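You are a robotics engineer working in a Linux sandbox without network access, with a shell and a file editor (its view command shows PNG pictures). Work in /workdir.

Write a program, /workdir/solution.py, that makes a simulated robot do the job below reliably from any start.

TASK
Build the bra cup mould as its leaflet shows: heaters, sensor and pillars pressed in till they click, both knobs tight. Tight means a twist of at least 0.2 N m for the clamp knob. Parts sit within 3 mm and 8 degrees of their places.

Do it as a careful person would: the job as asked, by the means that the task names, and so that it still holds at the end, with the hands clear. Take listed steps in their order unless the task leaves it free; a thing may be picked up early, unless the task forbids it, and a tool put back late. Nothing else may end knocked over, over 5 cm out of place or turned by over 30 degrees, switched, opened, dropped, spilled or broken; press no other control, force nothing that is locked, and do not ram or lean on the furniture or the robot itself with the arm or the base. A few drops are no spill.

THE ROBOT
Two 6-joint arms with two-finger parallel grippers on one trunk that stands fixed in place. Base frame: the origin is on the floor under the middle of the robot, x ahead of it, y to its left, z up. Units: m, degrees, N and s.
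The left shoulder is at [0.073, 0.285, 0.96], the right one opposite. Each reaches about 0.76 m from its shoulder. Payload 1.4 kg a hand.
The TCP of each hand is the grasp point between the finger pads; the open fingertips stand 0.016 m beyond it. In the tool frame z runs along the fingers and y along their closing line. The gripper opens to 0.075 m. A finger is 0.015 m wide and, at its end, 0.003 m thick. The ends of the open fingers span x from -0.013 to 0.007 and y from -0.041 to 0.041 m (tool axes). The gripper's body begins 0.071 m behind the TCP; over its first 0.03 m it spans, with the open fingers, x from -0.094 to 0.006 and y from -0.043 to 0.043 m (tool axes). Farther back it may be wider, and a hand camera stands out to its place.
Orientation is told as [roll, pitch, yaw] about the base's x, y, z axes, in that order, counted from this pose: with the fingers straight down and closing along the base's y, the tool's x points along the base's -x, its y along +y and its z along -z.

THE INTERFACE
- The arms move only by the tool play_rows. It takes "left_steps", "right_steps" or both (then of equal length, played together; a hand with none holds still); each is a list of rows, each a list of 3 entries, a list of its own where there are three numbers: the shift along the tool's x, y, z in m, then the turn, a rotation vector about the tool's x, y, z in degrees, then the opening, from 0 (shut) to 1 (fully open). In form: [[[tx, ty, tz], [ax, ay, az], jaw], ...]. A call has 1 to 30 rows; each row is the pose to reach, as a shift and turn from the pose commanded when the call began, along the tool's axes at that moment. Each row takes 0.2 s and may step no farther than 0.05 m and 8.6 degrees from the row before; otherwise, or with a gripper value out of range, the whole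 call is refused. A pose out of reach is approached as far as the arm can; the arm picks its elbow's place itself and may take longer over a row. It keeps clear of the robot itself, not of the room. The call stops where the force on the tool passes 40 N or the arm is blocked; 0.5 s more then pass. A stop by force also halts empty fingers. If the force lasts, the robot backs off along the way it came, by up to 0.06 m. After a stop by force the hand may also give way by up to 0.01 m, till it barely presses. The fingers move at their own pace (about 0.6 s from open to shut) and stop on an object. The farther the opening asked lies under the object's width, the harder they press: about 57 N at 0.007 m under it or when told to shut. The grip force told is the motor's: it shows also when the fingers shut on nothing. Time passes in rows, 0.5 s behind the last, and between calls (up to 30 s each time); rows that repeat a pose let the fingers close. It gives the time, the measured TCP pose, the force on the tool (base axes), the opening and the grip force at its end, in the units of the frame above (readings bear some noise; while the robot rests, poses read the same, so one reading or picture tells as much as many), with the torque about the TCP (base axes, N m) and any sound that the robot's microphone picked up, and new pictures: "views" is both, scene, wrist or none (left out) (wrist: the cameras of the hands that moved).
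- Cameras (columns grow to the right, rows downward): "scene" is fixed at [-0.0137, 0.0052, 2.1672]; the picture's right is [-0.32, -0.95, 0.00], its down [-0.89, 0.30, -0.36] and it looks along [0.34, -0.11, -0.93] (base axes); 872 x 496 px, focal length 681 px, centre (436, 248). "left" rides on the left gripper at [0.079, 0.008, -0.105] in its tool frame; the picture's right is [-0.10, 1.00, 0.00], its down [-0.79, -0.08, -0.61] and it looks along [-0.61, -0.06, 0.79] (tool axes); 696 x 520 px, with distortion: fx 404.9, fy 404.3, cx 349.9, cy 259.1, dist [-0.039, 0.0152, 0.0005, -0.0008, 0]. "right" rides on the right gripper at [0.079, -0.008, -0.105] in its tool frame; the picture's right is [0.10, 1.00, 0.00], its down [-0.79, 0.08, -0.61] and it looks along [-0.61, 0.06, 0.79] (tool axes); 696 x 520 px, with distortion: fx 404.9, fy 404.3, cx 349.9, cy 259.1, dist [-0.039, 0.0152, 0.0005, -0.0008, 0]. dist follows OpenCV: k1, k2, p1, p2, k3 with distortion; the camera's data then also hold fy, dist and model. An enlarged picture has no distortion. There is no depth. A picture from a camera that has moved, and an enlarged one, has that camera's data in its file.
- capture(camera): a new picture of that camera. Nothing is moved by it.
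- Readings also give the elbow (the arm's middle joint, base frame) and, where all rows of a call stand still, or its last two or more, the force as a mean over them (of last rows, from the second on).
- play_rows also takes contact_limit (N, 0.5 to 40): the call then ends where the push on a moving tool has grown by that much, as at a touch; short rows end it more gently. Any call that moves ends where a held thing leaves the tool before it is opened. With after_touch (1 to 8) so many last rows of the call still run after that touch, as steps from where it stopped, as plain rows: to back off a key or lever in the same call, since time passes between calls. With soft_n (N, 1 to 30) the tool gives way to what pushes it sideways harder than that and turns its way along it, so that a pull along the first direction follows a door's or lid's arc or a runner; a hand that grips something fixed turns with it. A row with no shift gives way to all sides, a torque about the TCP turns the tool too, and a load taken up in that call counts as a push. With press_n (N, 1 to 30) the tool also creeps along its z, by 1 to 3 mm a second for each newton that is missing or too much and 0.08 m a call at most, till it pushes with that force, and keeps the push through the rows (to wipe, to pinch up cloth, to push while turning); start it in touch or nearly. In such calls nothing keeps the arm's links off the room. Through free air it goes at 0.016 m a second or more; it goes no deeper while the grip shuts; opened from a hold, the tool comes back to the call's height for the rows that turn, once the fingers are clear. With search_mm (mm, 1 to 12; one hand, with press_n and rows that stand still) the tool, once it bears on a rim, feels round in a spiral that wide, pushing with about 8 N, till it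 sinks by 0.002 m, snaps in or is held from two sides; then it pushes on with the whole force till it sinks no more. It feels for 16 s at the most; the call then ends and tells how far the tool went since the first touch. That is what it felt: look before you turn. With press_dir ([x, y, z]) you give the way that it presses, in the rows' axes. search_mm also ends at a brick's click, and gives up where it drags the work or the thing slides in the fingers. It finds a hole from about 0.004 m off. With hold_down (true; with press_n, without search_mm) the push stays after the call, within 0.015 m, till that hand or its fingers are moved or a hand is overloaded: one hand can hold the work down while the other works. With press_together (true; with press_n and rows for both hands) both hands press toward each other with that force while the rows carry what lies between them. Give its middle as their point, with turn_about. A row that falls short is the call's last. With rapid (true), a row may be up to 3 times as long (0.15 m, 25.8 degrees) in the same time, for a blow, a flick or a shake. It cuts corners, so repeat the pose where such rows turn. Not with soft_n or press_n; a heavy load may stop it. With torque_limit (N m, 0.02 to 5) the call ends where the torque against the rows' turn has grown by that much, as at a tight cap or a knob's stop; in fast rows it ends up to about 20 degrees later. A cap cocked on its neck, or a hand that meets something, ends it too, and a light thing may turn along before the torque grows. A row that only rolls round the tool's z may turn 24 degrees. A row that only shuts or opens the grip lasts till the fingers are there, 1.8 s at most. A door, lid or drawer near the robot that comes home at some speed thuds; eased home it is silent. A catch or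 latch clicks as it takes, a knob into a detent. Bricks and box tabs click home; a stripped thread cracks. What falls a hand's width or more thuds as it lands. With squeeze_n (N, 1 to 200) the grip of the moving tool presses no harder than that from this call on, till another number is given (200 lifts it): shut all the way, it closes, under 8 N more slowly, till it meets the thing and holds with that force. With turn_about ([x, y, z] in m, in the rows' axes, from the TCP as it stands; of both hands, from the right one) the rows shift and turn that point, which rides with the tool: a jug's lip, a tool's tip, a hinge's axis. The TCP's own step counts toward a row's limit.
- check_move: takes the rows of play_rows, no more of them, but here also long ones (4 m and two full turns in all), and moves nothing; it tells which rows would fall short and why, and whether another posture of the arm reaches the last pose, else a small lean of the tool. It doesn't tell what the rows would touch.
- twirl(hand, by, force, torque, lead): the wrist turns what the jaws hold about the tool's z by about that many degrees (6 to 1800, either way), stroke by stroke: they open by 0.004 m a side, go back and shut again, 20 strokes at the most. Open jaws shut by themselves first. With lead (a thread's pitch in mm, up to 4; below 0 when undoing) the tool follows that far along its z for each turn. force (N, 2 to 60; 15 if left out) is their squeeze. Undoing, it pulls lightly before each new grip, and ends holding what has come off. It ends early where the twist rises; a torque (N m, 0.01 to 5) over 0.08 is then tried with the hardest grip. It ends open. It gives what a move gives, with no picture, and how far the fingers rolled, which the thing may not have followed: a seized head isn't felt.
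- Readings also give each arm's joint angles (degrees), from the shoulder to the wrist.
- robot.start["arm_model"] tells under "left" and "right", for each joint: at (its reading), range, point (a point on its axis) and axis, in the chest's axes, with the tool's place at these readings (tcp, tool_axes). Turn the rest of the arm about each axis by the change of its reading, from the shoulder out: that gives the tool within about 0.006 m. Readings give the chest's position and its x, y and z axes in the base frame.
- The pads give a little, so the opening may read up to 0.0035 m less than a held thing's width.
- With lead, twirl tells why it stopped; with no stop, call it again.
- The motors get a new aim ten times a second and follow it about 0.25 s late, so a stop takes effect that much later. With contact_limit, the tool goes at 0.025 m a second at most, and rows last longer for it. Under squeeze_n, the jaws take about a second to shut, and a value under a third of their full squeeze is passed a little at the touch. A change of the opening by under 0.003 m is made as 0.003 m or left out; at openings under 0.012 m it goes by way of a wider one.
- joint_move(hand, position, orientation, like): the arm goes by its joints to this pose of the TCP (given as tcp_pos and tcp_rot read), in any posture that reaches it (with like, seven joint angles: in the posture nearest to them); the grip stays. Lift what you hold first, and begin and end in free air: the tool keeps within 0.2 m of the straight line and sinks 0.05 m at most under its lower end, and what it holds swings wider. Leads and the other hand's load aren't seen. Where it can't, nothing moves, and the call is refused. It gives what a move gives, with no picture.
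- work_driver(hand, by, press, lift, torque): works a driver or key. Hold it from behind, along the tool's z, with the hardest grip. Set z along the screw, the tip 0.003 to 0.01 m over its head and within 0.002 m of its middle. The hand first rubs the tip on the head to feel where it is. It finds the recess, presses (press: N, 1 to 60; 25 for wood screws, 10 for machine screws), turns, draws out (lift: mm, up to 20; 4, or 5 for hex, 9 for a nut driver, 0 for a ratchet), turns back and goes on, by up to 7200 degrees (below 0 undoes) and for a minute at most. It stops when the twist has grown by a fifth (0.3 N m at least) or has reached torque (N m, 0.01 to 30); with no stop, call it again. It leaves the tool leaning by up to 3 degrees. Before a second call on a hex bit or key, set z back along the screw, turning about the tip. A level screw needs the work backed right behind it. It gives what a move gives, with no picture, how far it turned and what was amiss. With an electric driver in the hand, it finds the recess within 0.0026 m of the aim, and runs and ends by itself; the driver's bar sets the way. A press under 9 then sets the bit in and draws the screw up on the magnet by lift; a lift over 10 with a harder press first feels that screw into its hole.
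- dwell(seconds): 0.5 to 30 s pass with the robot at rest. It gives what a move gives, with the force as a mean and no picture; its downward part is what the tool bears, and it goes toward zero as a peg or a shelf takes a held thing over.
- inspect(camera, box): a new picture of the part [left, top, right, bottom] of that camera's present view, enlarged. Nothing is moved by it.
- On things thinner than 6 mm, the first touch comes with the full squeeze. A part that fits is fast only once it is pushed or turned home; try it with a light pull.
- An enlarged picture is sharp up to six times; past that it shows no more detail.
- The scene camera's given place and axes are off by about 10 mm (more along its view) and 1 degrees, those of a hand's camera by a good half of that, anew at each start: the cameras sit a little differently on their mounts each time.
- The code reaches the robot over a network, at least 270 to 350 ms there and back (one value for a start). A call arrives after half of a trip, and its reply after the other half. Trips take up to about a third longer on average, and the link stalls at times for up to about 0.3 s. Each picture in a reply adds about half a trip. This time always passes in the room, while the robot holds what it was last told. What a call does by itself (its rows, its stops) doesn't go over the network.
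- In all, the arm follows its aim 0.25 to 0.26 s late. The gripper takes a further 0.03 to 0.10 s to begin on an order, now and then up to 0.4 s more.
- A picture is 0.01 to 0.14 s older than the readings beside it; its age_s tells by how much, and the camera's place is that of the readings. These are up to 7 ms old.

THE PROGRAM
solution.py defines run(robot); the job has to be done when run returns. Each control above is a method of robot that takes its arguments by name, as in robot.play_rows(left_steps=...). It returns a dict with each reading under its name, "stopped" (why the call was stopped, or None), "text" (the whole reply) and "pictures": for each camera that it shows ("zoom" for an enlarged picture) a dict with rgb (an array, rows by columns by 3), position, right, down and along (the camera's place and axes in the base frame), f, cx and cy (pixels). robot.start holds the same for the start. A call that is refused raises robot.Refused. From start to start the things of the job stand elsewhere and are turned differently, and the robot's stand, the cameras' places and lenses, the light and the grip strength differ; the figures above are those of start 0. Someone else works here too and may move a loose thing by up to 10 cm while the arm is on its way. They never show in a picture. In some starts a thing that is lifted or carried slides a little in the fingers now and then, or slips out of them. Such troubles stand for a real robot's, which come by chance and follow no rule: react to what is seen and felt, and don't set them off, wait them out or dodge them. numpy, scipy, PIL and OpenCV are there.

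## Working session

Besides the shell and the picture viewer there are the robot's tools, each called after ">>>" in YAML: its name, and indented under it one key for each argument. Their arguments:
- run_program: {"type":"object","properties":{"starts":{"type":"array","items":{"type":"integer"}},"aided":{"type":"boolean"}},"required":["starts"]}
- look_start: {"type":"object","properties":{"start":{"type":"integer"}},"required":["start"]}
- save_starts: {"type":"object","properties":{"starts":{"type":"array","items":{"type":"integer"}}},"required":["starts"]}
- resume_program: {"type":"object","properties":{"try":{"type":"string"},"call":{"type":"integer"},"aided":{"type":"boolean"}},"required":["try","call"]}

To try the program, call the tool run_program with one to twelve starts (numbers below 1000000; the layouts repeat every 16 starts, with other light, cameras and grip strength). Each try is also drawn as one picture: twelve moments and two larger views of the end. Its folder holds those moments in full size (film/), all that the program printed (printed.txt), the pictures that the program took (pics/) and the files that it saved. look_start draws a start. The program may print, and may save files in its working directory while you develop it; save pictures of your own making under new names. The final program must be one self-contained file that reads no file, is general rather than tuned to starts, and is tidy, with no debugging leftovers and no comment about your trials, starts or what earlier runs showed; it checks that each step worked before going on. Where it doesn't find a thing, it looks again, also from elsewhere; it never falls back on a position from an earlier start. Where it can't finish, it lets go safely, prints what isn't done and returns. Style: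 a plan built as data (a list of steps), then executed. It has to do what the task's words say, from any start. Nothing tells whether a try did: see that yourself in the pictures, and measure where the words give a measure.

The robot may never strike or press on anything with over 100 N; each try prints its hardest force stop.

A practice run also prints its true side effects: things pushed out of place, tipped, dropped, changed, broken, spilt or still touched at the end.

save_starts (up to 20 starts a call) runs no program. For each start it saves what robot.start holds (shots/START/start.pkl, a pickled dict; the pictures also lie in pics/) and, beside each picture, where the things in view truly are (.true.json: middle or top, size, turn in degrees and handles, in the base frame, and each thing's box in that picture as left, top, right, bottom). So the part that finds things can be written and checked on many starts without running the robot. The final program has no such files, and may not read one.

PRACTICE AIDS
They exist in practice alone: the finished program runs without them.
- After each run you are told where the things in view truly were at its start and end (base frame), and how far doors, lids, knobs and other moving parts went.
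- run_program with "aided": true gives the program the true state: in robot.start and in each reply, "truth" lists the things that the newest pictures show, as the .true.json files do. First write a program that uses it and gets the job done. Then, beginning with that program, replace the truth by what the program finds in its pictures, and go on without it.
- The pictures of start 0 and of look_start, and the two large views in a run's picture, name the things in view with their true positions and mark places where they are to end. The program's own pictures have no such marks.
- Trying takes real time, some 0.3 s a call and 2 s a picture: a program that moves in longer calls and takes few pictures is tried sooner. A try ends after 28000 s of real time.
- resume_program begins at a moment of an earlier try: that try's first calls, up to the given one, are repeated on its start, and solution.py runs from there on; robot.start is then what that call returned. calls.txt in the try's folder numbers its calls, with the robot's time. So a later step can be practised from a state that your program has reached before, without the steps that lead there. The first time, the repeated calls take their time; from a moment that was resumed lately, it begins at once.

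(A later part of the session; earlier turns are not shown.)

```bash
cd /workdir; cat dev/src/00_head.py dev/src/30_arm.py dev/src/50_motion.py
```

```text
"""Builds the bra cup mould of the leaflet with two soft arms.

The world frame is the robot's base frame, levelled on the mould's plate. All lengths are in
metres and all angles in radians. Poses are 4 x 4 matrices, or stacks of them.
"""
import contextlib
import itertools
from dataclasses import dataclass, field, replace
from functools import cached_property, lru_cache

import cv2
import numpy as np
from scipy.optimize import least_squares
from scipy.spatial import cKDTree
from scipy.spatial.transform import Rotation

MM = 0.001
DEG = np.pi / 180
TABLE = 0.74
X, Y, Z = np.eye(3)


class Trouble(Exception):
    """A step did not work as meant."""
# ------------------------------------------------------------------ the arms

SHOULDER, UPPER_ARM, FOREARM, WRIST, HAND_LENGTH, HAND_OFFSET = 0.02, 0.264, 0.2522, 0.074, 0.1663, 0.044
ELBOW_BEND = 13.76 * DEG
JOINT_RANGE = np.array([[-146, -86.8, 4, -86.8, -86.8, -116.8], [171, 116.8, 174, 86.8, 86.8, 116.8]]) * DEG
STIFFNESS = np.array([80.0, 80.0, 80.0, 10.0, 10.0, 10.0])
FRICTION = np.array([0.24, 0.85, 0.6, 0.4, 0.46, 0.42]) * DEG
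AIM_NOISE = 0.35 * DEG
GEAR_GIVE = np.array([0.05, 0.07, 0.03, 0.4, 0.2, 0.0]) * DEG
GEAR_PLAY = np.array([0.2, 0.0, 0.0, 0.08, 0.07, 0.07]) * DEG
PLAY_TORQUE = np.array([0.2, 0.2, 0.2, 0.04, 0.04, 0.04])
LINK_MASSES = np.array([1.24, 0.85, 0.46, 0.35, 0.55])
# How far off may be: the base's place and turn, the joint zeros, the camera's place and turn.
ERROR_SIZES = np.repeat([20 * MM, 1.5 * DEG, 3 * DEG, 3 * DEG, 7 * MM, 0.4 * DEG], 3)
FULL_OPENING = 0.075
FOLDED = np.array([0, -40, 100, 76, 0, 0]) * DEG


def link_frames(q):
    """Frames at the shoulder, the elbow, the two wrist joints and the TCP, in the arm's base."""
    q = np.moveaxis(q, -1, 0)
    shoulder = rot("z", q[0]) @ shift(SHOULDER) @ rot("y", q[1])
    elbow = shoulder @ shift(z=UPPER_ARM) @ rot("y", q[2] - ELBOW_BEND)
    pitch = elbow @ shift(z=FOREARM) @ rot("y", q[3] + ELBOW_BEND)
    yaw = pitch @ shift(z=WRIST) @ rot("x", q[4])
    return shoulder, elbow, pitch, yaw, yaw @ rot("z", q[5]) @ shift(HAND_OFFSET, 0, HAND_LENGTH)


def forward(q):
    return link_frames(q)[-1]


def backward(T):
    """Joint angles for TCP poses in the arm's base; not a number where out of reach."""
    wrist = (T @ shift(-HAND_OFFSET, 0, -HAND_LENGTH))[..., :3, 3]
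    heading = np.arctan2(wrist[..., 1], wrist[..., 0])
    turned = rot("z", -heading) @ T
    pitch = np.arctan2(turned[..., 0, 2], turned[..., 2, 2]) % (2 * np.pi)
    yaw = -np.arcsin(np.clip(turned[..., 1, 2], -1, 1))
    rolled = rot("x", -yaw) @ rot("y", -pitch) @ turned
    out = np.hypot(wrist[..., 0], wrist[..., 1]) - SHOULDER - WRIST * np.sin(pitch)
    up = wrist[..., 2] - WRIST * np.cos(pitch)
    cosine = (out ** 2 + up ** 2 - UPPER_ARM ** 2 - FOREARM ** 2) / (2 * UPPER_ARM * FOREARM)
    bend = np.arccos(np.where(np.abs(cosine) < 1, cosine, np.nan))
    lift = np.arctan2(out, up) - np.arctan2(FOREARM * np.sin(bend), UPPER_ARM + FOREARM * np.cos(bend))
    return np.stack([heading, lift, bend + ELBOW_BEND, pitch - lift - bend - ELBOW_BEND, yaw,
                     np.arctan2(rolled[..., 1, 0], rolled[..., 0, 0])], -1)


def joint_axes(q):
    """A point on each joint's axis, the axes, and the TCP pose."""
    shoulder, elbow, pitch, yaw, tcp = link_frames(q)
    points = np.array([np.zeros(3)] + [T[:3, 3] for T in (shoulder, elbow, pitch, yaw, yaw)])
    return points, np.array([Z, shoulder[:3, 1], elbow[:3, 1], pitch[:3, 1], yaw[:3, 0], yaw[:3, 2]]), tcp


def jacobian(q):
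    points, axes, tcp = joint_axes(q)
    return np.c_[np.cross(axes, tcp[:3, 3] - points), axes].T


def holding_torque(q):
    """The torques with which the motors bear the arm's own weight."""
    p, axes, tcp = joint_axes(q)
    centres = np.array([(p[1] + p[2]) / 2, 0.45 * p[2] + 0.55 * p[3], 0.2 * p[3] + 0.8 * p[4], p[4],
                        p[4] + tcp[:3, :3] @ [0.005, 0, 0.085]])
    arms = np.cross(centres[None] - p[:, None], 9.81 * Z) * LINK_MASSES[:, None]
    return np.triu(np.einsum("jmk,jk->jm", arms, axes), -1).sum(1)


def gear_slip(q, command):
    """How far the links trail what the motors read."""
    torque = STIFFNESS * (command - q) + holding_torque(q)
    return GEAR_GIVE * torque + GEAR_PLAY * np.tanh(torque / PLAY_TORQUE)


class Arm:
    """One arm: its calibrated kinematics, and moves that allow for its friction and softness.

    Joint angles are those of the links; only `motors` and `command` are as the motors read them.
    """

    def __init__(self, robot, side):
        self.robot, self.side = robot, side
        self.sign = 1 if side == "right" else -1
        self.mirror = np.array([self.sign, 1, 1, 1, self.sign, self.sign])
        self.limits = np.sort(JOINT_RANGE * self.mirror, 0)
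        self.given_base = shift(0.06, -0.3 * self.sign, 0.96)
        self.errors, self.views = np.zeros(18), []
        self.read(robot.start)
        self.given_mount = inverse(self.given_base @ forward(self.motors)) @ given_place(robot.start["pictures"][side])
        self.command = self.motors.copy()
        self.opening = FULL_OPENING
        self.lags = np.array([-FRICTION, FRICTION])
        self.rising = np.ones(6, bool)
        self.rest, self.table_tone = FOLDED, np.zeros(3)
        self.held = self.grasp = self.origin = None
        self.loaded = self.lost = False
        self.heard = ""

    def read(self, reply):
        angles = np.delete(reply[self.side + "_joint angles"], 2) - np.array([0, 0, 0, 0, 90, 0])
        axes = Rotation.from_euler("xyz", reply[self.side + "_tcp_rot"], degrees=True).as_matrix()
        tcp = pose(reply[self.side + "_tcp_pos"], axes) @ rot("y", np.pi)
        self.motors = np.nanmean([angles * DEG * self.mirror, backward(inverse(self.given_base) @ tcp)], 0)
        self.width = reply[self.side + "_width"]
        self.reply = reply

    def call(self, control, **arguments):
        try:
            self.read(getattr(self.robot, control)(**arguments))
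        except self.robot.Refused as refusal:
            raise Trouble(f"the {self.side} arm refused a move: {refusal}") from refusal
        self.heard += str(self.reply.get("heard") or "")
        return self.reply

    @property
    def base(self):
        return moved(self.given_base, self.errors[:6])

    @property
    def joints(self):
        return self.motors + self.errors[6:12] - gear_slip(self.motors, self.command)

    @property
    def tool(self):
        return self.base @ forward(self.joints)

    @property
    def mount(self):
        return moved(self.given_mount, self.errors[12:])

    def solve(self, T):
        return backward(inverse(self.base) @ T)

    def room(self, q):
        """The least angle left to a joint's limit; below zero where out of reach."""
        motors = q - self.errors[6:12]
        room = np.minimum(motors - self.limits[0], self.limits[1] - motors)
        room[..., 2] = np.minimum(room[..., 2], np.minimum(q[..., 2], motors[..., 2]) - ELBOW_BEND - 12 * DEG)
        return np.nan_to_num(room.min(-1), nan=-1.0)

    def calibrate(self, place):
        """Refit the arm's errors, given where its camera truly is now."""
        self.views.append((self.motors - gear_slip(self.motors, self.command), place))
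        joints, places = map(np.array, zip(*self.views))

        def misfit(sizes):
            errors = sizes * ERROR_SIZES
            camera = moved(self.given_base, errors[:6]) @ forward(joints + errors[6:12]) @ moved(self.given_mount, errors[12:])
            off = difference(camera @ shift(z=0.2), places @ shift(z=0.2))
            return np.r_[(off / np.repeat([0.5 * MM, 0.12 * DEG], 3)).ravel(), sizes]

        self.errors = least_squares(misfit, self.errors / ERROR_SIZES, loss="soft_l1", f_scale=2.0).x * ERROR_SIZES

    def resync(self):
        """Make the commanded pose known again, by an absolute move to where the arm is."""
        T = self.given_base @ forward(self.motors)
        angles = Rotation.from_matrix((T @ rot("y", np.pi))[:3, :3]).as_euler("xyz", degrees=True)
        command = self.motors.copy()
        with contextlib.suppress(Trouble):
            self.call("joint_move", hand=self.side, position=T[:3, 3].tolist(), orientation=angles.tolist())
            self.command, self.lost = command, False

    def send(self, commands, **options):
        """Play motor commands as rows, split where they are too long."""
        steps, last = [], self.command
        for command in np.clip(commands, self.limits[0] + 0.3 * DEG, self.limits[1] - 0.3 * DEG):
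            command[2] = max(command[2], ELBOW_BEND + 4 * DEG)
            for count in range(1, 80):
                part = np.linspace(last, command, count + 1)
                poses = forward(part)
                twists = difference(poses[1:], poses[:-1])
                if (np.linalg.norm(twists.reshape(-1, 2, 3), axis=2) < [0.045, 8 * DEG]).all():
                    break
            steps += list(part[1:])
            last = command
        while steps:
            twists = difference(inverse(forward(self.command)) @ forward(np.array(steps[:30])), np.eye(4))
            rows = [[t[:3].tolist(), (t[3:] / DEG).tolist(), self.opening / FULL_OPENING]
                    for t in itertools.takewhile(lambda t: np.linalg.norm(t[3:]) < 160 * DEG, twists)]
            self.call("play_rows", **{self.side + "_steps": rows}, **options)
            self.command, steps = steps[len(rows) - 1], steps[len(rows):]
            if self.reply["stopped"] or "short by" in self.reply["text"]:
                self.command, self.lost = self.motors.copy(), True
                raise Trouble(f"the {self.side} arm was stopped: {self.reply['stopped'] or 'out of reach'}")

    def burden(self, q):
        """The wrench with which the tool bears what it carries."""
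        if not self.loaded:
            return np.zeros(6)
        weight = 9.81 * self.held.kind.mass * Z
        lever = forward(q)[:3, :3] @ (inverse(self.grasp.pose) @ shift(z=self.held.kind.middle))[:3, 3]
        return np.r_[weight, np.cross(lever, weight)]

    def follow(self, path, wrench=np.zeros(6), learn=True, opening=None, **options):
        """Lead the links along joint angles, pushing with a wrench (or one for each point), once the fingers have an opening.

        Each motor that has to move is told to go farther by the lag that its friction causes. In free
        air the lag is learnt from where the arm comes to rest.
        """
        last, commands = self.joints, []
        if opening is not None:
            self.opening, commands = opening, [self.command]
        idle = np.abs(path - last).max(0) < 0.17 * DEG
        for q, push in zip(path, np.broadcast_to(wrench, (len(path), 6))):
            self.rising = np.where(np.abs(q - last) > 0.15 * DEG, q > last, self.rising)
            last = np.where(np.abs(q - last) > 0.15 * DEG, q, last)
            lag = np.where(idle, self.lags.mean(0), np.where(self.rising, self.lags[1], self.lags[0]))
            lag = lag + jacobian(q).T @ (push + self.burden(q)) / STIFFNESS
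            commands.append(q - self.errors[6:12] + gear_slip(q, q + lag) + lag)
        self.send(np.array(commands), **options)
        if learn:
            miss = np.clip(path[-1] - self.joints, -2 * DEG, 2 * DEG)
            miss = 0.5 * miss - 0.35 * np.clip(miss, -AIM_NOISE, AIM_NOISE)
            self.lags += miss * np.where([~self.rising, self.rising], 1.0, 0.7)
            middle = np.clip(self.lags.mean(0), -4 * DEG, 4 * DEG)
            half = np.clip((self.lags[1] - self.lags[0]) / 2, 0.5 * FRICTION, 1.6 * FRICTION)
            self.lags = np.array([middle - half, middle + half])

    def reach(self, poses):
        path = self.solve(poses)
        if self.room(path).min() < -0.5 * DEG:
            raise Trouble(f"the {self.side} arm does not reach")
        return path

    def line(self, T, step=0.015, **options):
        """Move the tool straight to a pose."""
        twist = difference(T, self.tool)
        count = int(max(np.linalg.norm(twist[:3]) / step, np.linalg.norm(twist[3:]) / (5 * DEG))) + 1
        self.follow(self.reach(between(self.tool, T, count)), **options)

    def push(self, poses, forces, way=-Z, **options):
        """Lead the tool through poses where it may touch things, with a force at each; tell whether nothing stopped it."""
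        path = self.reach(np.array(poses))
        try:
            self.follow(path, np.outer(np.broadcast_to(forces, len(path)), np.r_[way, 0, 0, 0]), learn=False, **options)
        except Trouble:
            return False
        return True

    def relax(self):
        """Stop pushing, and bear no load."""
        self.loaded = False
        calm = self.motors + self.lags.mean(0)
        with contextlib.suppress(Trouble):
            self.send(np.linspace(self.command, calm, 2 + int(np.abs(calm - self.command).max() / (3 * DEG)))[1:])

    def miss(self, T):
        """How far the fingers are from a pose."""
        twist = difference(T, self.tool)
        return np.linalg.norm(twist[:3]) + 0.02 * np.linalg.norm(twist[3:])

    def settle(self, T, tolerance=1.5 * MM, tries=3):
        for _ in range(tries):
            if self.miss(T) < tolerance:
                break
            self.line(T)

    def grip(self, opening, **options):
        self.opening = float(np.clip(opening, 0, FULL_OPENING))
        self.send(np.array([self.command]), **options)
        return self.width

    def look(self):
        return Picture.of(self.robot.capture(camera=self.side)["pictures"][self.side], self.tool @ self.mount, self.table_tone)

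    def zoom(self, corners):
        """An enlarged picture of a part of what the camera sees."""
        data = self.robot.inspect(camera=self.side, box=[float(v) for v in corners])["pictures"]["zoom"]
        given = self.given_base @ forward(self.motors) @ self.given_mount
        return Picture.of(data, self.tool @ self.mount @ inverse(given) @ given_place(data), self.table_tone)
# ------------------------------------------------------------------ moving clear of things

# A finger in slices along the tool's z: from, to, back edge, front edge and thickness, in mm.
FINGER_SLICES = np.array([(16, 11, -4, 7, 3.5), (11, 4, -8, 7, 5), (4, -6, -13, 8, 8), (-6, -18, -20, 9, 11),
                          (-18, -30, -29, 10, 15), (-30, -42, -42, 12, 19), (-42, -51, -64, 13, 22),
                          (-51, -66, -93, 15, 26)])


def hand_solids(opening):
    """Fingers and gripper body in the tool frame."""
    solids = box((-0.094, 0.018), (-0.05, 0.05), (-0.1, -0.066))
    for high, low, back, front, thick in FINGER_SLICES * MM:
        for sense in (-1, 1):
            solids += box((back, front), sorted([sense * opening / 2, sense * (opening / 2 + thick)]), (low, high))
    return solids


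def camera_solids(arm):
    return box((-0.01, 0.01), (-0.01, 0.01), (-0.024, 0)).at(arm.given_mount)


def arm_solids(arm, q, hand):
    """Boxes round an arm's links and its camera, with those of its hand."""
    shoulder, elbow, pitch, yaw, tcp = (arm.base @ T for T in link_frames(q))
    thick = (-0.036, 0.036)
    return (box(thick, thick, (0, UPPER_ARM + 0.03)).at(shoulder) + box((-0.06, 0.036), thick, (-0.03, FOREARM + 0.03)).at(elbow)
            + box(thick, thick, (-0.03, WRIST + 0.03)).at(pitch) + box((-0.03, 0.03), (-0.03, 0.03), (-0.03, 0.07)).at(yaw)
            + (hand + camera_solids(arm) + box((-0.02, 0.08), (-0.012, 0.012), (-0.13, -0.112))).at(tcp))


def berth(arm, q):
    """The room round an arm that the other one keeps out of."""
    solids = arm_solids(arm, q, box((-0.094, 0.018), (-0.055, 0.055), (-0.1, 0.01)))
    return Solids(solids.poses, solids.halves + 0.05, solids.rounds)


def skin(solids, spacing=9 * MM):
    """Points that cover the surface of some solids."""
    points = []
    for T, half, is_round in zip(solids.poses, solids.halves, solids.rounds):
        local = np.stack(grid(*[np.linspace(-1, 1, int(2 * h / spacing) + 2) for h in half]), 1)
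        local = local[np.abs(local).max(1) > 0.999]
        if is_round:
            local[:, :2] = unit(local[:, :2]) * np.abs(local[:, :2]).max(1, keepdims=True)
        points.append(apply(T, local * half))
    return np.concatenate(points)


@lru_cache(maxsize=64)
def hand_balls(arm, opening):
    """Balls (x, y, z, radius) in the tool frame that cover the hand and its camera with a margin."""
    points = np.unique(np.round(skin(hand_solids(opening), 14 * MM) / (2 * MM)), axis=0, return_index=True)[1]
    points = skin(hand_solids(opening), 14 * MM)[points]
    camera = camera_solids(arm)
    rod = np.linspace(camera.poses[0, :3, 3], [-0.02, 0, -0.122], 9)[1:]
    motor = np.linspace([-HAND_OFFSET, 0, -0.11], [-HAND_OFFSET, 0, -HAND_LENGTH], 4)
    return np.vstack([np.c_[group, np.broadcast_to(radius, len(group))] for group, radius in (
        (points, np.clip(-0.03 * points[:, 2], 0, 3 * MM)), (skin(camera, 0.02), 2.5 * MM), (rod, 0.012), (motor, 0.036))])


def laden_balls(arm, opening):
    """The hand's balls with those of the thing that it holds."""
    if not arm.held:
        return hand_balls(arm, opening)
    load = skin(arm.held.kind.shape.solids.at(inverse(arm.grasp.pose)), max(9 * MM, arm.held.kind.size / 6))
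    return np.r_[hand_balls(arm, opening), np.c_[load, np.zeros(len(load))]]


def lowest(arm, q, balls):
    """The height of the lowest of the tool's balls, for each q."""
    tcp = arm.base @ forward(q)
    return np.min(tcp[..., 2, :3] @ balls[:, :3].T - balls[:, 3], -1) + tcp[..., 2, 3]


def clearance(arm, q, solids, balls):
    """The least gap between the arm with these balls on its tool and the solids, for each q."""
    _, elbow, pitch, yaw, tcp = (arm.base @ T for T in link_frames(q))
    links = np.stack([yaw[:, :3, 3]] + [pitch[:, :3, 3] * (1 - k) + elbow[:, :3, 3] * k for k in (0, 0.2, 0.4, 0.6)], 1)
    points = np.concatenate([apply(tcp, balls[:, :3]), links], 1)
    radii = np.r_[balls[:, 3], np.full(links.shape[1], 0.04)]
    gaps = np.empty(points.shape[:2])
    for group, far in ((radii < 0.01, 0.035), (radii >= 0.01, 0.07)):
        gaps[:, group] = solids.distance(points[:, group], far) - radii[group]
    return gaps.min(1)


def joint_path(corners, stride=0.03):
    """Joint angles through some corners, in even steps that ease off at both ends."""
    weights = np.array([0.55, 0.55, 0.4, 0.3, 0.3, 0.25])
    lengths = np.r_[0, np.cumsum(np.linalg.norm(np.diff(corners, axis=0) * weights, axis=1) + 1e-9)]
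    count = int(lengths[-1] / stride) + 2
    even = np.arange(1, count + 1) / count
    along = lengths[-1] * (even - np.sin(2 * np.pi * even) / (2 * np.pi) * min(1.0, 6 / count))
    return np.stack([np.interp(along, lengths, column) for column in np.transpose(corners)], 1)


def route(arm, start, goal, solids, balls, chance):
    """A joint path that keeps clear, by lifting at the shoulder, folding the arm or swerving on the way."""
    def detours(q):
        lifted = [q - [0, angle * DEG, 0, 0, 0, 0] for angle in (0, 5, 11, 20)]
        return lifted + [q + share * (arm.rest - q) * [0, 1, 1, 1, 1, 0] for share in (0.5, 1.0)]

    ends, ups, downs = np.array([start, goal]), detours(start), detours(goal)
    ways = [[ups[a], downs[b]] for a, b in sorted(itertools.product(range(6), repeat=2), key=sum)]
    ways += [[ups[a], (ups[4] + downs[4]) / 2 + chance.normal(size=6) * 20 * DEG, downs[b] + chance.normal(size=6) * 2 * b * DEG]
             for a, b in chance.integers(6, size=(300, 2))]
    end_gaps, end_heights = clearance(arm, ends, solids, balls) - 2 * MM, lowest(arm, ends, balls) - 3 * MM
    best, best_gap = None, -0.01
    for count, way in enumerate(ways):
        if count > 100 and best is not None:
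            break
        corners = np.array([start, *way, goal])
        path = joint_path(corners, 0.014)
        away = np.linalg.norm(forward(path)[:, None, :3, 3] - forward(ends)[:, :3, 3], axis=2)
        gap = (lowest(arm, path, balls) - np.minimum((end_heights + 0.5 * np.maximum(away - 0.02, 0)).min(1), TABLE + 0.07)).min()
        if gap > best_gap and arm.room(corners).min() >= min(0.0, arm.room(ends).min()):
            gap = min(gap, (clearance(arm, path, solids, balls) - np.minimum((end_gaps + 0.2 * away).min(1), 0.02)).min())
            if gap > best_gap:
                best, best_gap = joint_path(corners), gap
            if gap >= 0:
                break
    return best


def viewpoints(arm, targets, distances, slants, solids, chance):
    """Joint angles, drawn by chance, from which the camera sees a target a little above the fingertips."""
    count = 6000
    heading, spin = chance.uniform(-np.pi, np.pi, (2, count))
    cameras = (shift(*chance.choice(targets, count).T) @ tool_axes(heading, chance.uniform(*slants, count) * DEG, spin)
               @ shift(z=-chance.uniform(*distances, count)) @ rot("x", -14 * DEG))
    q = arm.solve(cameras @ inverse(arm.mount))
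    q = q[arm.room(q) > 6 * DEG][:150]
    balls = hand_balls(arm, FULL_OPENING)
    return q[(clearance(arm, q, solids, balls) > 0.025) & (lowest(arm, q, balls) > TABLE + 0.05)]


def watching_posture(arm, point):
    """A folded posture in which the camera sees a point well above the fingers."""
    def misfit(q):
        x, y, z = apply(inverse(arm.base @ forward(q) @ arm.mount), point[None])[0]
        return np.r_[np.arctan2([x, y], z) / (2 * DEG) + [0, 8], (q - FOLDED) / ([10, 5, 5, 4, 15, 30] * np.array(DEG))]

    return least_squares(misfit, FOLDED, bounds=arm.limits + arm.errors[6:12] + [[4 * DEG], [-4 * DEG]]).x
```

```bash
cd /workdir; cat dev/src/60_bench.py
```

```text
# ------------------------------------------------------------------ the bench


class Bench:
    """What is known of the work table, and how the arms move over it and look at it."""

    def __init__(self, robot):
        self.arms = [Arm(robot, side) for side in ("right", "left")]
        self.mould = self.table = None
        self.front = -0.2
        self.leaflet = Solids()
        self.unknown = box((0.22, 1.2), (-1.0, 0.7), (TABLE, 0.85))
        self.things = []
        self.spots = self.bare = self.rack_home = None
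        self.table_tones = {arm.side: [] for arm in self.arms}
        self.last_pictures = {}
        self.chance = np.random.default_rng(0)
        self.setbacks, self.troubled = 0, False

    def loose(self, kind):
        return [thing for thing in self.things if thing.kind is kind and not thing.done]

    def fitted(self, kind):
        return sum(thing.kind is kind and thing.done for thing in self.things)

    @contextlib.contextmanager
    def supposing(self, without=(), more=()):
        """For a while, take it that some things are gone and others are there."""
        things = self.things
        self.things = [thing for thing in things if thing not in without] + list(more)
        try:
            yield
        finally:
            self.things = things

    def guests(self, host):
        return [thing for thing in self.things if thing.host is host]

    def solids(self, without=()):
        """Everything on the table."""
        return sum((thing.solids for thing in self.things if thing not in without and not self.holder(thing)), self.leaflet)

    def holder(self, thing):
        return next((arm for arm in self.arms if arm.held is thing), None)

    def other(self, arm):
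        return self.arms[arm is self.arms[0]]

    def nearest_arm(self, point):
        """The arm to look at a point with: a near one, and rather the one that is at work."""
        return min(self.arms, key=lambda arm: np.linalg.norm(point - arm.base[:3, 3]) + 0.12 * self.folded(arm))

    def folded(self, arm):
        return np.abs(arm.joints - arm.rest).max() < 8 * DEG

    def obstacles(self, arm, without=()):
        """All but the table top that this arm has to keep off."""
        edge = min(0.18, self.table[0, 3] + self.front - 0.05) if self.mould else 0.18
        platform = box((-0.2, edge), (-0.47, 0.47), (0.835, 0.9))
        solids = TRUNK + platform + berth(self.other(arm), self.other(arm).rest) + self.unknown + self.solids(without)
        return solids + NEIGHBOURS.at(self.table) if self.mould else solids

    def on_table(self, points, margin=0.0):
        x, y, _ = apply(inverse(self.table), points).T
        return (x > self.front + margin) & (x < self.front + TABLE_DEPTH - margin) & (y > margin - 0.68) & (y < 0.51 - margin)

    def set_pose(self, thing, T):
        """Note a thing's pose; what sits in it goes along."""
        for guest in self.guests(thing):
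            guest.pose = T @ inverse(thing.pose) @ guest.pose
        thing.pose = T

    def shape_of(self, host):
        shape = host.kind.shape
        for guest in self.guests(host):
            shape = shape.plus(guest.kind.shape, (inverse(host.pose) @ guest.pose)[:3, 3])
        return shape

    # ---- moving

    def travel(self, arm, goals, opening=None):
        """Take an arm through free air to the first of some postures that it can get to."""
        self.fold(self.other(arm))
        self.steer(arm, goals, arm.opening if opening is None else opening)

    def fold(self, arm):
        if not self.folded(arm):
            self.steer(arm, [arm.rest], arm.opening)

    def steer(self, arm, goals, opening):
        balls, other = laden_balls(arm, max(arm.width, opening)), self.other(arm)
        solids = self.obstacles(arm) + (Solids() if self.folded(other) else berth(other, other.joints))
        for goal in goals[:6]:
            if arm.lost:
                arm.resync()
            path = route(arm, arm.joints, goal, solids, balls, self.chance)
            if path is not None:
                arm.opening = opening
                try:
                    return arm.follow(path)
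                except Trouble:
                    if arm.held:
                        raise
        raise Trouble(f"the {arm.side} arm finds no free way")

    def views_of(self, arm, point, nearest):
        """Postures from which the camera looks down at a point, from about as near as told."""
        for farther in (0.0, 0.05, 0.1, 0.2):
            q = viewpoints(arm, [point], (nearest, nearest + 0.04 + farther), (0, 45 + 100 * farther), self.obstacles(arm), self.chance)
            if len(q) > 20:
                break
        return q

    def view(self, arm, thing, nearest, whim=0.0, like=None):
        """A picture of a thing from a steep and free place, in a posture like the present or a given one, but for a whim."""
        q = self.views_of(arm, thing.middle, nearest)
        like = (arm.joints if like is None else like) + whim * self.chance.normal(size=6)
        cameras = arm.base @ forward(q) @ arm.mount
        others = self.solids([thing, thing.host, *self.guests(thing)])
        hidden = np.mean([others.hide(cameras[:, :3, 3], point, -3 * MM)
                          for point in apply(thing.pose, np.outer([0.2, 0.8], thing.kind.length * Z))], 0)
        self.travel(arm, q[np.argsort(np.linalg.norm(q - like, axis=1) + 2 * cameras[:, 2, 2] + 3 * hidden)], FULL_OPENING)
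        return self.look(arm)

    def look(self, arm):
        picture = arm.look().cover(hand_solids(arm.width).at(arm.tool))
        keep(picture, f"p{arm.robot.n}")  # dev
        return picture

    def watch(self, arm, host, point):
        """An enlarged picture, set right by a host, of a point where an arm works; the resting arm takes it, if it can."""
        watcher, shape = self.other(arm), self.shape_of(host)
        wide = self.last_pictures[watcher.side].at(watcher.tool @ watcher.mount)
        middle, size = wide.project(point), np.array(wide.rgb.shape[1::-1])
        if not (self.folded(watcher) and wide.sees(middle) and np.linalg.norm(point - wide.eye) < 1.0):
            return []
        half = size * np.clip(0.1 / np.linalg.norm(point - wide.eye), 0.1, 0.2)
        middle = np.clip(middle, half, size - half)
        screen = arm_solids(arm, arm.joints, hand_solids(arm.width)) + hand_solids(watcher.width).at(watcher.tool)
        picture = watcher.zoom(np.r_[middle - half, middle + half]).cover(screen)
        keep(picture, f"p{arm.robot.n}")  # dev
        others = self.solids([host] + self.guests(host)) + held_solids(arm)
        offsets = np.stack(grid(*[np.arange(-20, 21, 2) * MM] * 2, [0.0]), 1) @ picture.place[:3, :3].T
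        guess = search_outline([picture], shape, host.pose[None], offsets, 1.5 * MM, 1)[0][1]
        fit = fit_outline([picture], shape, guess, freedom([3, 3, 3], [0.4, 0.4, 0.8]), 3 * MM, others)
        log("watch", host.kind.name, round(fit.support, 2), fit.count, mm(difference(fit.pose, host.pose)))  # dev
        if fit.support < 0.4 or fit.count < 60:
            return []
        return [picture.at(host.pose @ inverse(fit.pose) @ picture.place).cover(screen)]

    # ---- calibrating on the plate

    def see_plate(self, picture, slack):
        """The plate's pose as its holes show in this picture, or None."""
        holes = np.multiply(PLATE_HOLES, MM)
        T, matched = match_holes(picture, holes, PLATE_TOP, slack, self.mould.pose if self.mould else None)
        if len(matched) < 5:
            return None
        points = np.c_[holes[list(matched), :2], np.zeros(len(matched))]
        pixels, twists = np.array(list(matched.values())), freedom([30] * 3, [5] * 3)
        amounts = least_squares(lambda a: np.r_[(picture.project(apply(moved(T, twists @ a), points)) - pixels).ravel(), a],
                                np.zeros(6), loss="soft_l1").x
        fit = fit_outline([picture], PLATE.shape, moved(T, twists @ amounts), freedom([5] * 3, [1.5] * 3), 3 * MM)
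        return fit.pose if fit.support > 0.55 else None

    def find_plate(self, arm):
        for x, y in ((0.52, -0.07), (0.45, -0.2), (0.62, -0.1), (0.45, 0.05)) * 2:
            q = viewpoints(arm, [(x, y, PLATE_TOP)], (0.38, 0.44), (15, 45), self.obstacles(arm), self.chance)
            if len(q):
                self.travel(arm, q[np.abs(q - arm.joints).sum(1).argsort()])
                picture = self.look(arm)
                T = self.see_plate(picture, 0.2)
                if T is not None:
                    self.mould = Thing(PLATE, flat(T, PLATE_TOP), sure=True, done=True)
                    self.things.append(self.mould)
                    arm.calibrate(self.mould.pose @ inverse(T) @ picture.place)
                    self.centre_on(arm)
                    return
        raise Trouble("the plate is not in sight")

    def centre_on(self, arm):
        """Shift and turn the world frame so that this arm's base lies where the robot tells it."""
        change = flat(arm.given_base) @ inverse(flat(arm.base @ rot("z", arm.errors[6])))
        self.mould.pose = change @ self.mould.pose
        arm.views = [(joints, change @ place) for joints, place in arm.views]
        arm.calibrate(arm.views.pop()[1])
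        self.table, self.leaflet = self.mould.pose, WIDE_LEAFLET.at(self.mould.pose)

    def calibrate(self, arm, count=9):
        """Look at the plate from postures that differ much and fit the arm's errors; give the pictures."""
        taken, pictures = [arm.joints], []
        for attempt in range(2 * count):
            q = self.views_of(arm, self.mould.middle, 0.36 - 0.035 * min(len(arm.views), 3))
            novelty = np.linalg.norm((q[:, None] - taken) * [2, 1, 1, 1, 1, 0.5], axis=2).min(1)
            steep = -(arm.base @ forward(q) @ arm.mount)[:, 2, 2]
            self.travel(arm, q[np.argsort(-novelty if arm.views else 0.3 * np.abs(q[:, 4]) - steep - attempt * novelty)])
            taken.append(arm.joints)
            picture = self.look(arm)
            T = self.see_plate(picture, 0.2 if len(arm.views) < 3 else 0.06)
            log(arm.side, attempt, None if T is None else mm(difference(T, self.mould.pose)))  # dev
            if T is not None:
                arm.calibrate(self.mould.pose @ inverse(T) @ picture.place)
                pictures.append(picture)
                if arm is self.arms[0]:
                    self.centre_on(arm)
            if len(arm.views) >= count:
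                break
        if len(pictures) < 5:
            raise Trouble(f"the {arm.side} camera does not make out the plate")
        self.last_pictures[arm.side] = pictures[-1]
        arm.rest = watching_posture(arm, self.mould.middle + 0.02 * Z)
        return [p.at(place).cover(p.screen.at(place @ inverse(p.place)))
                for p, (_, place) in zip(pictures, arm.views[-len(pictures):])]

    def find_leaflet(self, pictures):
        """Place the leaflet, and by it the table's edges."""
        offsets = np.stack(grid(np.arange(-0.05, 0.051, 0.004), np.arange(-0.08, 0.081, 0.005), [0.0]), 1)
        plate = flat(self.mould.pose, TABLE)
        guesses = search_outline(pictures, LEAFLET, plate @ shift(0.148) @ rot("z", np.arange(-10, 11) * DEG), offsets, 3 * MM, 3)
        fit = max((fit_outline(pictures, LEAFLET, T, freedom([3, 3, 1], [0.1, 1, 0.7]), 4 * MM) for _, T in guesses),
                  key=lambda fit: fit.support)
        log("leaflet", fit.support, fit.count, mm(difference(fit.pose, self.mould.pose)))  # dev
        if fit.support > 0.4:
            self.leaflet = LEAFLET.solids.at(flat(fit.pose, TABLE))
        self.front = (inverse(plate) @ fit.pose)[0, 3] - LEAFLET_SETBACK
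        spots = np.stack(grid(np.arange(0.1, 1.1, 0.015), np.arange(-1.0, 0.7, 0.015), [TABLE]), 1)
        self.spots = spots[self.on_table(spots, -0.03) & (self.leaflet.distance(spots) > 0.005)]
        self.bare = np.zeros(len(self.spots))

    # ---- finding the parts

    def sight(self, picture, eye, axes):
        """How well a camera like this picture's would show each spot of the table from a place."""
        rays = self.spots + 0.015 * Z - eye
        length = np.linalg.norm(rays, axis=1)
        pixels = picture.project(picture.eye + rays @ axes @ picture.place[:3, :3].T)
        return (picture.sees(pixels) * picture.sample(picture.open_view, pixels[None])[0]
                * np.clip((-rays[:, 2] / length - 0.35) / 0.35, 0, 1) * np.clip((0.6 - length) / 0.17, 0, 1))

    def scan(self, need, least):
        """Pictures from the places that show most of the spots that need a look."""
        need = need * (self.solids().distance(self.spots + 0.01 * Z) > 0)
        arm = min(self.arms, key=self.folded)
        for _ in range(24):
            options = []
            for hand in (arm, self.other(arm)) if need.max() > 0.3 else ():
                q = viewpoints(hand, self.spots[need > 0.3], (0.3, 0.45), (0, 48), self.obstacles(hand), self.chance)
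                for joints, camera in zip(q, hand.base @ forward(q) @ hand.mount):
                    gain = np.minimum(need, self.sight(self.last_pictures[hand.side], camera[:3, 3], camera[:3, :3])).sum()
                    options.append((gain / (1 + 0.08 * np.abs(joints - hand.joints).sum() + 0.6 * (hand is not arm)), hand, joints))
            if not options or max(option[0] for option in options) < least:
                return
            options.sort(key=lambda option: -option[0])
            arm = options[0][1]
            self.travel(arm, [joints for _, hand, joints in options if hand is arm], FULL_OPENING)
            picture = self.look(arm)
            shown = self.sight(picture, picture.eye, picture.place[:3, :3])
            hidden = self.solids().hide(self.spots + 0.01 * Z, picture.eye)
            need = np.maximum(0, need - shown * np.where(hidden, 0.4, 1.0))
            self.note_table(picture, arm, (shown > 0) & ~hidden)
            yield picture

    def note_table(self, picture, arm, shown):
        """Learn the table's colour, and which of its spots are bare."""
        cells = self.spots[:, None] + np.stack(grid([-5, 0, 5], [-5, 0, 5], [0]), 1) * MM
        tones = picture.sample(picture.tone, picture.project(cells))
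        self.table_tones[arm.side].append(tones[shown & self.on_table(self.spots, 0.02) & (np.ptp(tones[:, 4], axis=1) < 0.35), 4])
        known = np.concatenate(self.table_tones[arm.side])
        if len(known):
            arm.table_tone[:] = np.median(known, 0)
        hue = np.sort(np.ptp(tones - arm.table_tone, axis=2), 1)[:, -3]
        self.bare += shown * np.where(hue < 0.12, 1.0, -1.0)

    def note(self, thing, fit, others):
        """Note a sighted thing, unless it fits badly, lies in something or is known better already."""
        hull = np.r_[skin(thing.solids), [thing.middle]]
        twins = [twin for twin in self.things if twin.kind is thing.kind
                 and (twin.solids.distance(hull).min() < -1.5 * MM or np.linalg.norm(twin.middle - thing.middle) < 0.7 * thing.kind.size)]
        if (fit.support > 0.55 and fit.count > 20 and (thing.host or np.mean(others.distance(hull) < -3 * MM) < 0.02)
                and all(twin.merit < fit.merit and not twin.sure for twin in twins)):
            self.things = [other for other in self.things if other not in twins] + [thing]

    def detect(self, picture, kind, level=TABLE):
        """Note the things of a kind that a picture shows on a level."""
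        others = self.solids(self.loose(kind) + (self.loose(DIE_RACK) if kind is DIE else self.loose(DIE) * (kind is DIE_RACK)))
        points = seeds(picture, kind, level)
        points = points[self.on_table(points, -0.04) & (others.distance(points) > 2 * MM)]
        points = points[~others.hide(points, picture.eye)]
        if level > TABLE:
            points = points[others.distance(points * [1, 1, 0] + level * Z) < 2 * MM]
        for fit in sightings(picture, kind, level, points[:24] if kind.tint and kind is not DIE else points, others):
            thing = Thing(kind, rested(kind, fit.pose) if kind.small else fit.pose, fit.merit)
            if self.on_table(thing.middle[None], -0.015)[0] and (fit.colour > 0.4 or not kind.patch):
                self.note(thing, fit, others)

    def detect_seated(self, picture, kind):
        """Note the things of a kind that a picture shows in seats that were taken to be free."""
        for host in [host for host in self.things if (host.kind, kind) in SEATS]:
            for seat in self.seats(host, kind):
                others = self.solids()
                fit = fit_thing([picture], kind, raised(seat.pose, 1.5 * MM), freedom([1.5, 1.5, 3], [2, 2, 0.5]), 4 * MM, others)
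                if fit.colour > 0.4 or not kind.patch:
                    self.note(Thing(kind, seat.pose, fit.merit, host, placed=host is self.mould and self.chance.random() < 0.7), fit, others)

    def surroundings(self, thing):
        """What may hide a thing in a picture."""
        return self.solids([thing] + (self.loose(DIE_RACK) if thing.kind is DIE else []))

    def place_host(self, host, picture, others=None):
        """Correct the pose of the plate or a rack by a picture; tell whether it shows there."""
        fit = fit_outline([picture], self.shape_of(host), host.pose, freedom([3, 3, 1.5], [0.2, 0.2, 0.8]), 6 * MM,
                          self.solids([host] + self.guests(host)) + (others or Solids()))
        log("host", host.kind.name, round(fit.support, 2), fit.count, mm(difference(fit.pose, host.pose)))  # dev
        if fit.support > 0.45:
            self.set_pose(host, fit.pose)
        return fit.support > 0.45

    def locate(self, host):
        """Find the plate or a rack anew after it has moved."""
        arm, shape = self.nearest_arm(host.middle), self.shape_of(host)
        others = self.solids([host] + self.guests(host))
        offsets = np.stack(grid(*[np.arange(-0.114, 0.115, 0.006)] * 2, [0.0]), 1)
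        poses = flat(host.pose, TABLE + host.kind.rests[0][0] * MM) @ rot("z", np.arange(-42, 43, 3) * DEG)
        for attempt in range(4):
            picture = self.view(arm, host, 0.3 + 0.02 * attempt, attempt)
            fits = [fit_outline([picture], shape, T, slack_of(host.kind), 7 * MM, others)
                    for _, T in search_outline([picture], shape, poses, offsets, 4 * MM, 5)]
            fit = max(fits, key=lambda fit: fit.merit)
            log("locate", host.kind.name, round(fit.support, 2), fit.count, mm(difference(fit.pose, host.pose)))  # dev
            if fit.support > 0.7 - 0.05 * attempt and fit.count > 80:
                host.lost = False
                return self.set_pose(host, fit.pose)
        raise Trouble(f"the {host.kind.name} is not in sight")

    def recheck(self, thing, pictures):
        """Correct a thing's pose by close pictures; tell whether the last one shows it there."""
        kind, others, picture = thing.kind, self.surroundings(thing), pictures[-1]
        if thing.host:
            if not self.place_host(thing.host, picture) and len(pictures) == 1 and thing.host is not self.mould:
                thing.host.lost = True
                raise Trouble(f"the {thing.host.kind.name} is not where it was")
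            fit = fit_thing([picture], kind, thing.pose, freedom([1.5, 1.5, 2 if kind in SNAPS else 0.5], [0.5] * 3), 3 * MM, others)
        else:
            fit = refit(pictures, kind, thing.pose, others)
            level = min((TABLE, PLATE_TOP, FRAME_TOP), key=lambda level: abs(skin(thing.solids)[:, 2].min() - level)) if kind.small else TABLE
            for guess in sightings(picture, kind, level, thing.middle[None], others)[:3] if kind.round else ():
                rival = refit(pictures, kind, guess.pose, others, tries=1)
                if rival.merit > 1.15 * fit.merit:
                    fit = rival
        last = fit_thing([picture], kind, fit.pose, 0.5 * slack_of(kind), 3 * MM, others)
        log("recheck", kind.name, round(fit.support, 2), round(last.support, 2), last.count, round(last.colour, 2), mm(difference(fit.pose, thing.pose)))  # dev
        shows = last.support > (0.4 if len(pictures) == 1 else 0.2)
        if shows:
            thing.sure, thing.pose = True, rested(kind, fit.pose) if kind.small and not thing.host else fit.pose
        return shows

    def missing(self, kind):
        return kind.count - sum(thing.kind is kind and thing.sure for thing in self.things)

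    def sift(self, kind, trust, ghosts):
        """Keep the best sighted things of a kind; those with less merit than is trusted have to show from near too."""
        for thing in sorted([thing for thing in self.loose(kind) if not thing.sure], key=lambda thing: -thing.merit):
            if self.missing(kind) > 0 and sum(np.linalg.norm(thing.middle - ghost) < 0.01 for ghost in ghosts) < 2:
                thing.sure = thing.merit > trust or self.recheck(thing, [self.view(self.nearest_arm(thing.middle), thing, 0.17 + kind.size, 0.3)])
                log("sift", kind.name, round(thing.merit, 2), thing.sure, (thing.middle / MM).round())  # dev
            if not thing.sure:
                ghosts.append(thing.middle)
                self.things.remove(thing)

    def survey(self):
        """Look over the whole table, and again for what is missing."""
        pictures = list(self.scan(np.ones(len(self.spots)), 6))
        for kind in (RACK, FRAME, DIE, DIE_RACK, SPRING, KNOB, SENSOR, HEATER):
            for picture in pictures if self.missing(kind) > 0 else ():
                self.detect(picture, kind)
            for thing in self.loose(kind) if not kind.round else ():
                thing.pose = refit(pictures, kind, thing.pose, self.solids(self.loose(kind))).pose
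            self.sift(kind, PLAIN, [])
            if kind is DIE_RACK:
                self.unknown = Solids()
            else:
                self.search(kind)
            for rack in self.loose(RACK) if self.rack_home is None else ():
                self.rack_home = rack.pose
                self.things += [Thing(PILLAR, seat.pose, host=rack, sure=True) for seat in self.seats(rack, PILLAR)]
        log("survey", len(pictures), [(t.kind.name, round(t.merit, 2), (t.middle / MM).round()) for t in self.things])  # dev

    def search(self, kind, near=None):
        """Look for the missing things of a kind: first round a place, if one is given, then all over."""
        distance = np.linalg.norm(self.spots[:, :2] - near[:2], axis=1) if near is not None else np.full(len(self.spots), np.inf)
        ghosts = []
        for need, least in ((distance < 0.15, 2), (distance >= 0, 8), (distance < 0.25, 2)):
            for picture in self.scan(1.0 * need, least) if self.missing(kind) > 0 else ():
                self.detect_seated(picture, kind)
                for level in (TABLE, PLATE_TOP, FRAME_TOP)[:2 + self.fitted(FRAME) if kind in PARTS else 1]:
                    self.detect(picture, kind, level)
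                self.sift(kind, np.inf, ghosts)
                if self.missing(kind) <= 0:
                    return

    def seats(self, host, kind):
        """The host's seats for a kind that are still free."""
        places, height, depth = SEATS[host.kind, kind]
        seats = [Place(shift(x * MM, y * MM, height * MM), depth * MM, host) for x, y in places]
        taken = [guest for guest in self.guests(host) if guest.kind is kind or host is not self.mould]
        return [seat for seat in seats if all(np.linalg.norm((guest.pose - seat.pose)[:2, 3]) > 0.01 for guest in taken)]
```

```bash
cd /workdir; cat dev/src/85_knobs.py dev/src/90_plan.py dev/exp20.py; cat dev/ed.py dev/build.py dev/x.sh
```

```text
# ------------------------------------------------------------------ turning the knobs

PITCH = 1.25 * MM
NOTCH = 7.5 * DEG  # the turn of one row
TWIST = 0.4  # the twist at which a knob is tight for sure, in N m


def swing(bench, arm, knob, grasp):
    """The tool's poses, seen from a knob, through which a grasp has room to turn it clockwise."""
    tools = rot("z", -np.arange(0, 4 * np.pi, NOTCH)) @ grasp.pose
    q = arm.solve(flat(knob.pose, FRAME_TOP) @ tools)
    balls = hand_balls(arm, grasp.opening)
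    free = arm.room(q) > 3 * DEG
    free[free] = clearance(arm, q[free], bench.obstacles(arm, [knob]), balls[balls[:, 2] < -0.01]) > 3 * MM
    runs = np.split(np.arange(len(q)), np.flatnonzero(np.diff(free)) + 1)
    return tools[max((run for run in runs if free[run[0]]), key=len, default=[])]


def plan_strokes(bench, knob):
    """The arm and grasp that turn a knob best, and the tool's poses of one stroke."""
    options = []
    for arm, grasp in itertools.product(bench.arms, KNOB.grasps):
        tools = swing(bench, arm, knob, grasp)
        tools = tools[max(0, len(tools) - 20) // 2:][:20]
        if len(tools) > 3:
            cost = room_costs(bench, arm, knob, grasp, knob.pose @ tools[None, len(tools) // 2], 0.0)[0]
            options.append((cost + grasp.cost + 50 / len(tools) + bench.chance.uniform(0, 0.3 + 0.3 * bench.setbacks), arm, grasp, tools))
    if not options or not np.isfinite(min(option[0] for option in options)):
        raise Trouble("no hand has room to turn the knob")
    return min(options, key=lambda option: option[0])[1:]


def knob_gap(bench, arm, knob):
    """Look how far a knob still is over the frame."""
    pictures = [bench.look(arm)]
    bench.place_host(bench.mould, pictures[0])
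    pictures += bench.watch(arm, bench.mould, knob.middle)
    twists, others = freedom([0.7, 0.7, 2], [0.1] * 3), bench.solids([knob, bench.mould])
    fit = max((fit_outline(pictures, KNOB.shape, raised(knob.pose, height * MM), twists, 2 * MM, others) for height in (0, -3, 3)),
              key=lambda fit: fit.support)
    if fit.support > 0.45:
        knob.pose = raised(knob.pose, fit.pose[2, 3] - knob.pose[2, 3])
    log("knob", round(fit.support, 2), len(pictures), round((inverse(bench.mould.pose) @ knob.pose)[2, 3] / MM, 1))  # dev
    return (inverse(bench.mould.pose) @ knob.pose)[2, 3] - (FRAME_TOP - PLATE_TOP)


def tighten(bench, knob):
    """Turn a knob stroke by stroke till it is down and resists twice in a row; tell whether it did."""
    arm, grasp, tools = plan_strokes(bench, knob)
    at = middle = len(tools) // 2
    arm.grasp, resisted, twists = grasp, 0, [0.0]
    bench.travel(arm, [arm.reach(knob.pose @ tools[at] @ BACK)], grasp.opening)
    gap = knob_gap(bench, arm, knob)
    arm.line(knob.pose @ tools[at], 0.008)
    for stroke in range(int(24 * np.pi / NOTCH / len(tools))):
        first, end = (middle - 2, middle + 4) if resisted else (0, len(tools))
        back = np.linspace(at, first, abs(at - first) + 1).round().astype(int)
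        arm.follow(arm.reach(knob.pose @ tools[np.r_[back, first]]), learn=False, opening=grasp.opening)
        free = arm.push(knob.pose @ tools[first:end], 2, opening=0.0, squeeze_n=200, torque_limit=TWIST)
        twists.append(arm.reply[arm.side + "_torque"][2])
        at = angle_between(arm.tool[:3, 1], (knob.pose @ tools)[:, :3, 1]).argmin()
        log("stroke", stroke, arm.side, first, at, end, free, arm.width, twists[-1], arm.heard, round(arm.miss(knob.pose @ tools[at]) / MM, 1))  # dev
        if abs(arm.width - grasp.width) > 7 * MM:
            raise Trouble("the fingers have lost the knob")
        resisted = resisted + 1 if not free or twists[-1] > np.median(twists) + TWIST else 0
        advance = np.clip(gap, 0, max(at - first, 0) * NOTCH / (2 * np.pi) * PITCH)
        knob.pose, gap = raised(knob.pose, -advance), gap - advance
        if resisted > 1 or stroke % 7 == 6:
            gap = knob_gap(bench, arm, knob)
        if resisted > 1 and gap < 2.5 * MM:
            knob.done = True
            break
    withdraw(bench, arm)
    return knob.done
# ------------------------------------------------------------------ the job


def get_ready(bench):
    """Find the plate, and by it learn each arm's errors and where the leaflet and the table stand."""
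    for arm in bench.arms[::-1]:
        arm.resync()
        bench.fold(arm)
    if not bench.mould:
        bench.find_plate(bench.arms[0])
    bench.find_leaflet([picture for arm in bench.arms for picture in bench.calibrate(arm)])


def candidates(bench, kind):
    """The parts of a kind that may be taken next: one that is on the plate, or else all. A missing one is looked for."""
    if not bench.loose(kind):
        bench.search(kind, bench.mould.middle)
    things = sorted(bench.loose(kind), key=lambda thing: thing.host is not bench.mould)
    if not things:
        raise Trouble(f"no {kind.name} is in sight")
    astray = [thing for thing in things if np.all(np.abs(apply(inverse(bench.mould.pose), thing.middle[None])[0, :2]) < [0.08, 0.138])]
    return astray[:1] or things


def seat_choices(bench, things):
    """The seats of the mould that are left for one of these things: the farthest alone, then all."""
    with bench.supposing(things):
        seats = bench.seats(bench.mould, things[0].kind)
    seats.sort(key=lambda seat: -np.linalg.norm((seat.pose - bench.arms[0].base)[:2, 3]))
    return [seats[:1], seats][:len(seats)]


def shows_seated(bench, thing, picture):
    """Whether a picture shows a part in its seat."""
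    with bench.supposing([thing]):
        seat = inverse(bench.mould.pose) @ thing.pose
        bench.place_host(bench.mould, picture, thing.solids)
    thing.pose, kind, others = bench.mould.pose @ seat, thing.kind, bench.solids([thing])
    if kind is SPRING:
        log("sits", "spring", colour_share([picture], kind, thing.pose, others))  # dev
        return colour_share([picture], kind, thing.pose, others) > 0.4
    twists = freedom([1, 1, 4], [1, 1, 0.1]) if kind.small else freedom([2, 2, 3], [3, 3, 1])
    fit = fit_thing([picture], kind, thing.pose, twists, 5 * MM, others)
    off = (fit.pose - thing.pose)[:3, :] @ [0, 0, kind.length / 2, 1]
    tilt = angle_between(fit.pose[:3, 2], thing.pose[:3, 2])
    log("sits", kind.name, round(fit.support, 2), fit.count, (off / MM).round(1), round(tilt / DEG, 1))  # dev
    return (fit.support > 0.5 and fit.count > 12 and np.linalg.norm(off[:2]) < 3 * MM and off[2] < (7 if kind.small else 3) * MM
            and tilt < (2 if kind is FRAME else 5) * DEG)


def sits_well(bench, thing):
    """Look whether a part sits in its seat: from where the hand is, then from elsewhere."""
    arm = bench.nearest_arm(thing.middle)
    for attempt in range(4):
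        near = not attempt and not bench.folded(arm) and thing.kind is not FRAME
        picture = bench.look(arm) if near else bench.view(arm, thing, 0.14 + thing.kind.size + 0.03 * attempt, attempt / 2)
        if shows_seated(bench, thing, picture):
            return True
    return False


def fit_part(bench, kind, count):
    """Fit parts of a kind to the mould till so many are done."""
    while bench.fitted(kind) < count:
        thing = next((thing for thing in bench.loose(kind) if thing.placed), None)
        if not thing:
            things = candidates(bench, kind)
            thing = move(bench, things, lambda: seat_choices(bench, things))
        if thing.done:
            continue
        if not sits_well(bench, thing):
            thing.lost = True
            raise Trouble(f"the {kind.name} is not in its seat")
        thing.done = press_home(bench, thing) if kind in SNAPS else tighten(bench, thing) if kind is KNOB else True
        if not thing.done:
            thing.placed = kind is KNOB or bench.chance.random() < 0.6
            raise Trouble(f"the {kind.name} is not home")
    if count == kind.count:
        bench.things = [thing for thing in bench.things if thing not in bench.loose(kind)]


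def free_hands(bench):
    """Leave both hands empty and clear of the work."""
    for arm in bench.arms:
        if holds(arm):
            set_down(bench, arm)
        elif arm.held:
            arm.held.pose, arm.held.lost, arm.held = flat(held_pose(arm), TABLE), True, None
        withdraw(bench, arm)


def recover(bench):
    """After a trouble, free the hands and look for what has gone astray."""
    free_hands(bench)
    for thing in [thing for thing in bench.things if thing.lost]:
        if thing.kind not in PARTS:
            bench.locate(thing)
            continue
        bench.things.remove(thing)
        bench.search(thing.kind, thing.middle)
    bench.troubled = False


def fold_arms(bench):
    for arm in bench.arms:
        bench.fold(arm)


@dataclass
class Step:
    name: str
    action: callable
    arguments: tuple = ()
    tries: int = 10
    vital: bool = True


PLAN = [Step("find the plate", get_ready, tries=3),
        Step("find the parts", Bench.survey, tries=3),
        Step("fetch the parts that lie out of the way", fetch_strays, tries=4, vital=False),
        *(Step(f"fit {kind.name} {number} of {kind.count}", fit_part, (kind, number))
          for kind in PARTS for number in range(1, kind.count + 1)),
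        Step("take the hands clear", fold_arms)]


def attempt(bench, step):
    """Do a step, and try again after a trouble; tell whether it was done."""
    for number in range(step.tries):
        bench.setbacks = number
        try:
            if bench.troubled:
                recover(bench)
            step.action(bench, *step.arguments)
            return True
        except (Trouble, ValueError, IndexError) as trouble:
            bench.troubled = True
            print(f"{step.name}: {trouble}")
            note_trouble(bench, step, trouble)  # dev
    return not step.vital


def run(robot):
    bench = Bench(robot)
    for number, step in enumerate(PLAN):
        if not attempt(bench, step):
            for ending in (free_hands, fold_arms):
                with contextlib.suppress(Trouble):
                    ending(bench)
            print("Not done:", ", ".join(step.name for step in PLAN[number:]))
            return
    print("The mould is built.")
def run(robot):
    watchdog(5400)
    tap = Tap(robot)
    go(Bench(tap), tap)
import glob
def path(k): return glob.glob(f'/workdir/dev/src/{k}*.py')[0]
def sub(k,a,b):
    f=path(k) if k[0].isdigit() else k; s=open(f).read(); assert s.count(a)>=1,(f,a); open(f,'w').write(s.replace(a,b))
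def cut(k,a,b,new):
    """replace from the start of a up to (not including) b; b=None is the end"""
    f=path(k) if k[0].isdigit() else k; s=open(f).read(); i=s.index(a); j=s.index(b,i+1) if b else len(s); open(f,'w').write(s[:i]+new+s[j:])
import sys,glob
parts=[open(f).read().strip('\n') for f in sorted(glob.glob('/workdir/dev/src/*.py'))]
text='\n\n\n'.join(parts)+'\n'
open('/workdir/dev/core.py','w').write(text)
if len(sys.argv)>1: text+='\n\n'+open('/workdir/dev/devtail.py').read()+'\n\n'+open(sys.argv[1]).read()
open('/workdir/solution.py','w').write(text)
print(len(text.splitlines()),'lines')
#!/bin/bash
cd /workdir && cat dev/explib.py dev/exp$1.py > tmp/e.py && python3 dev/build.py tmp/e.py && python3 -m py_compile solution.py && echo built
```

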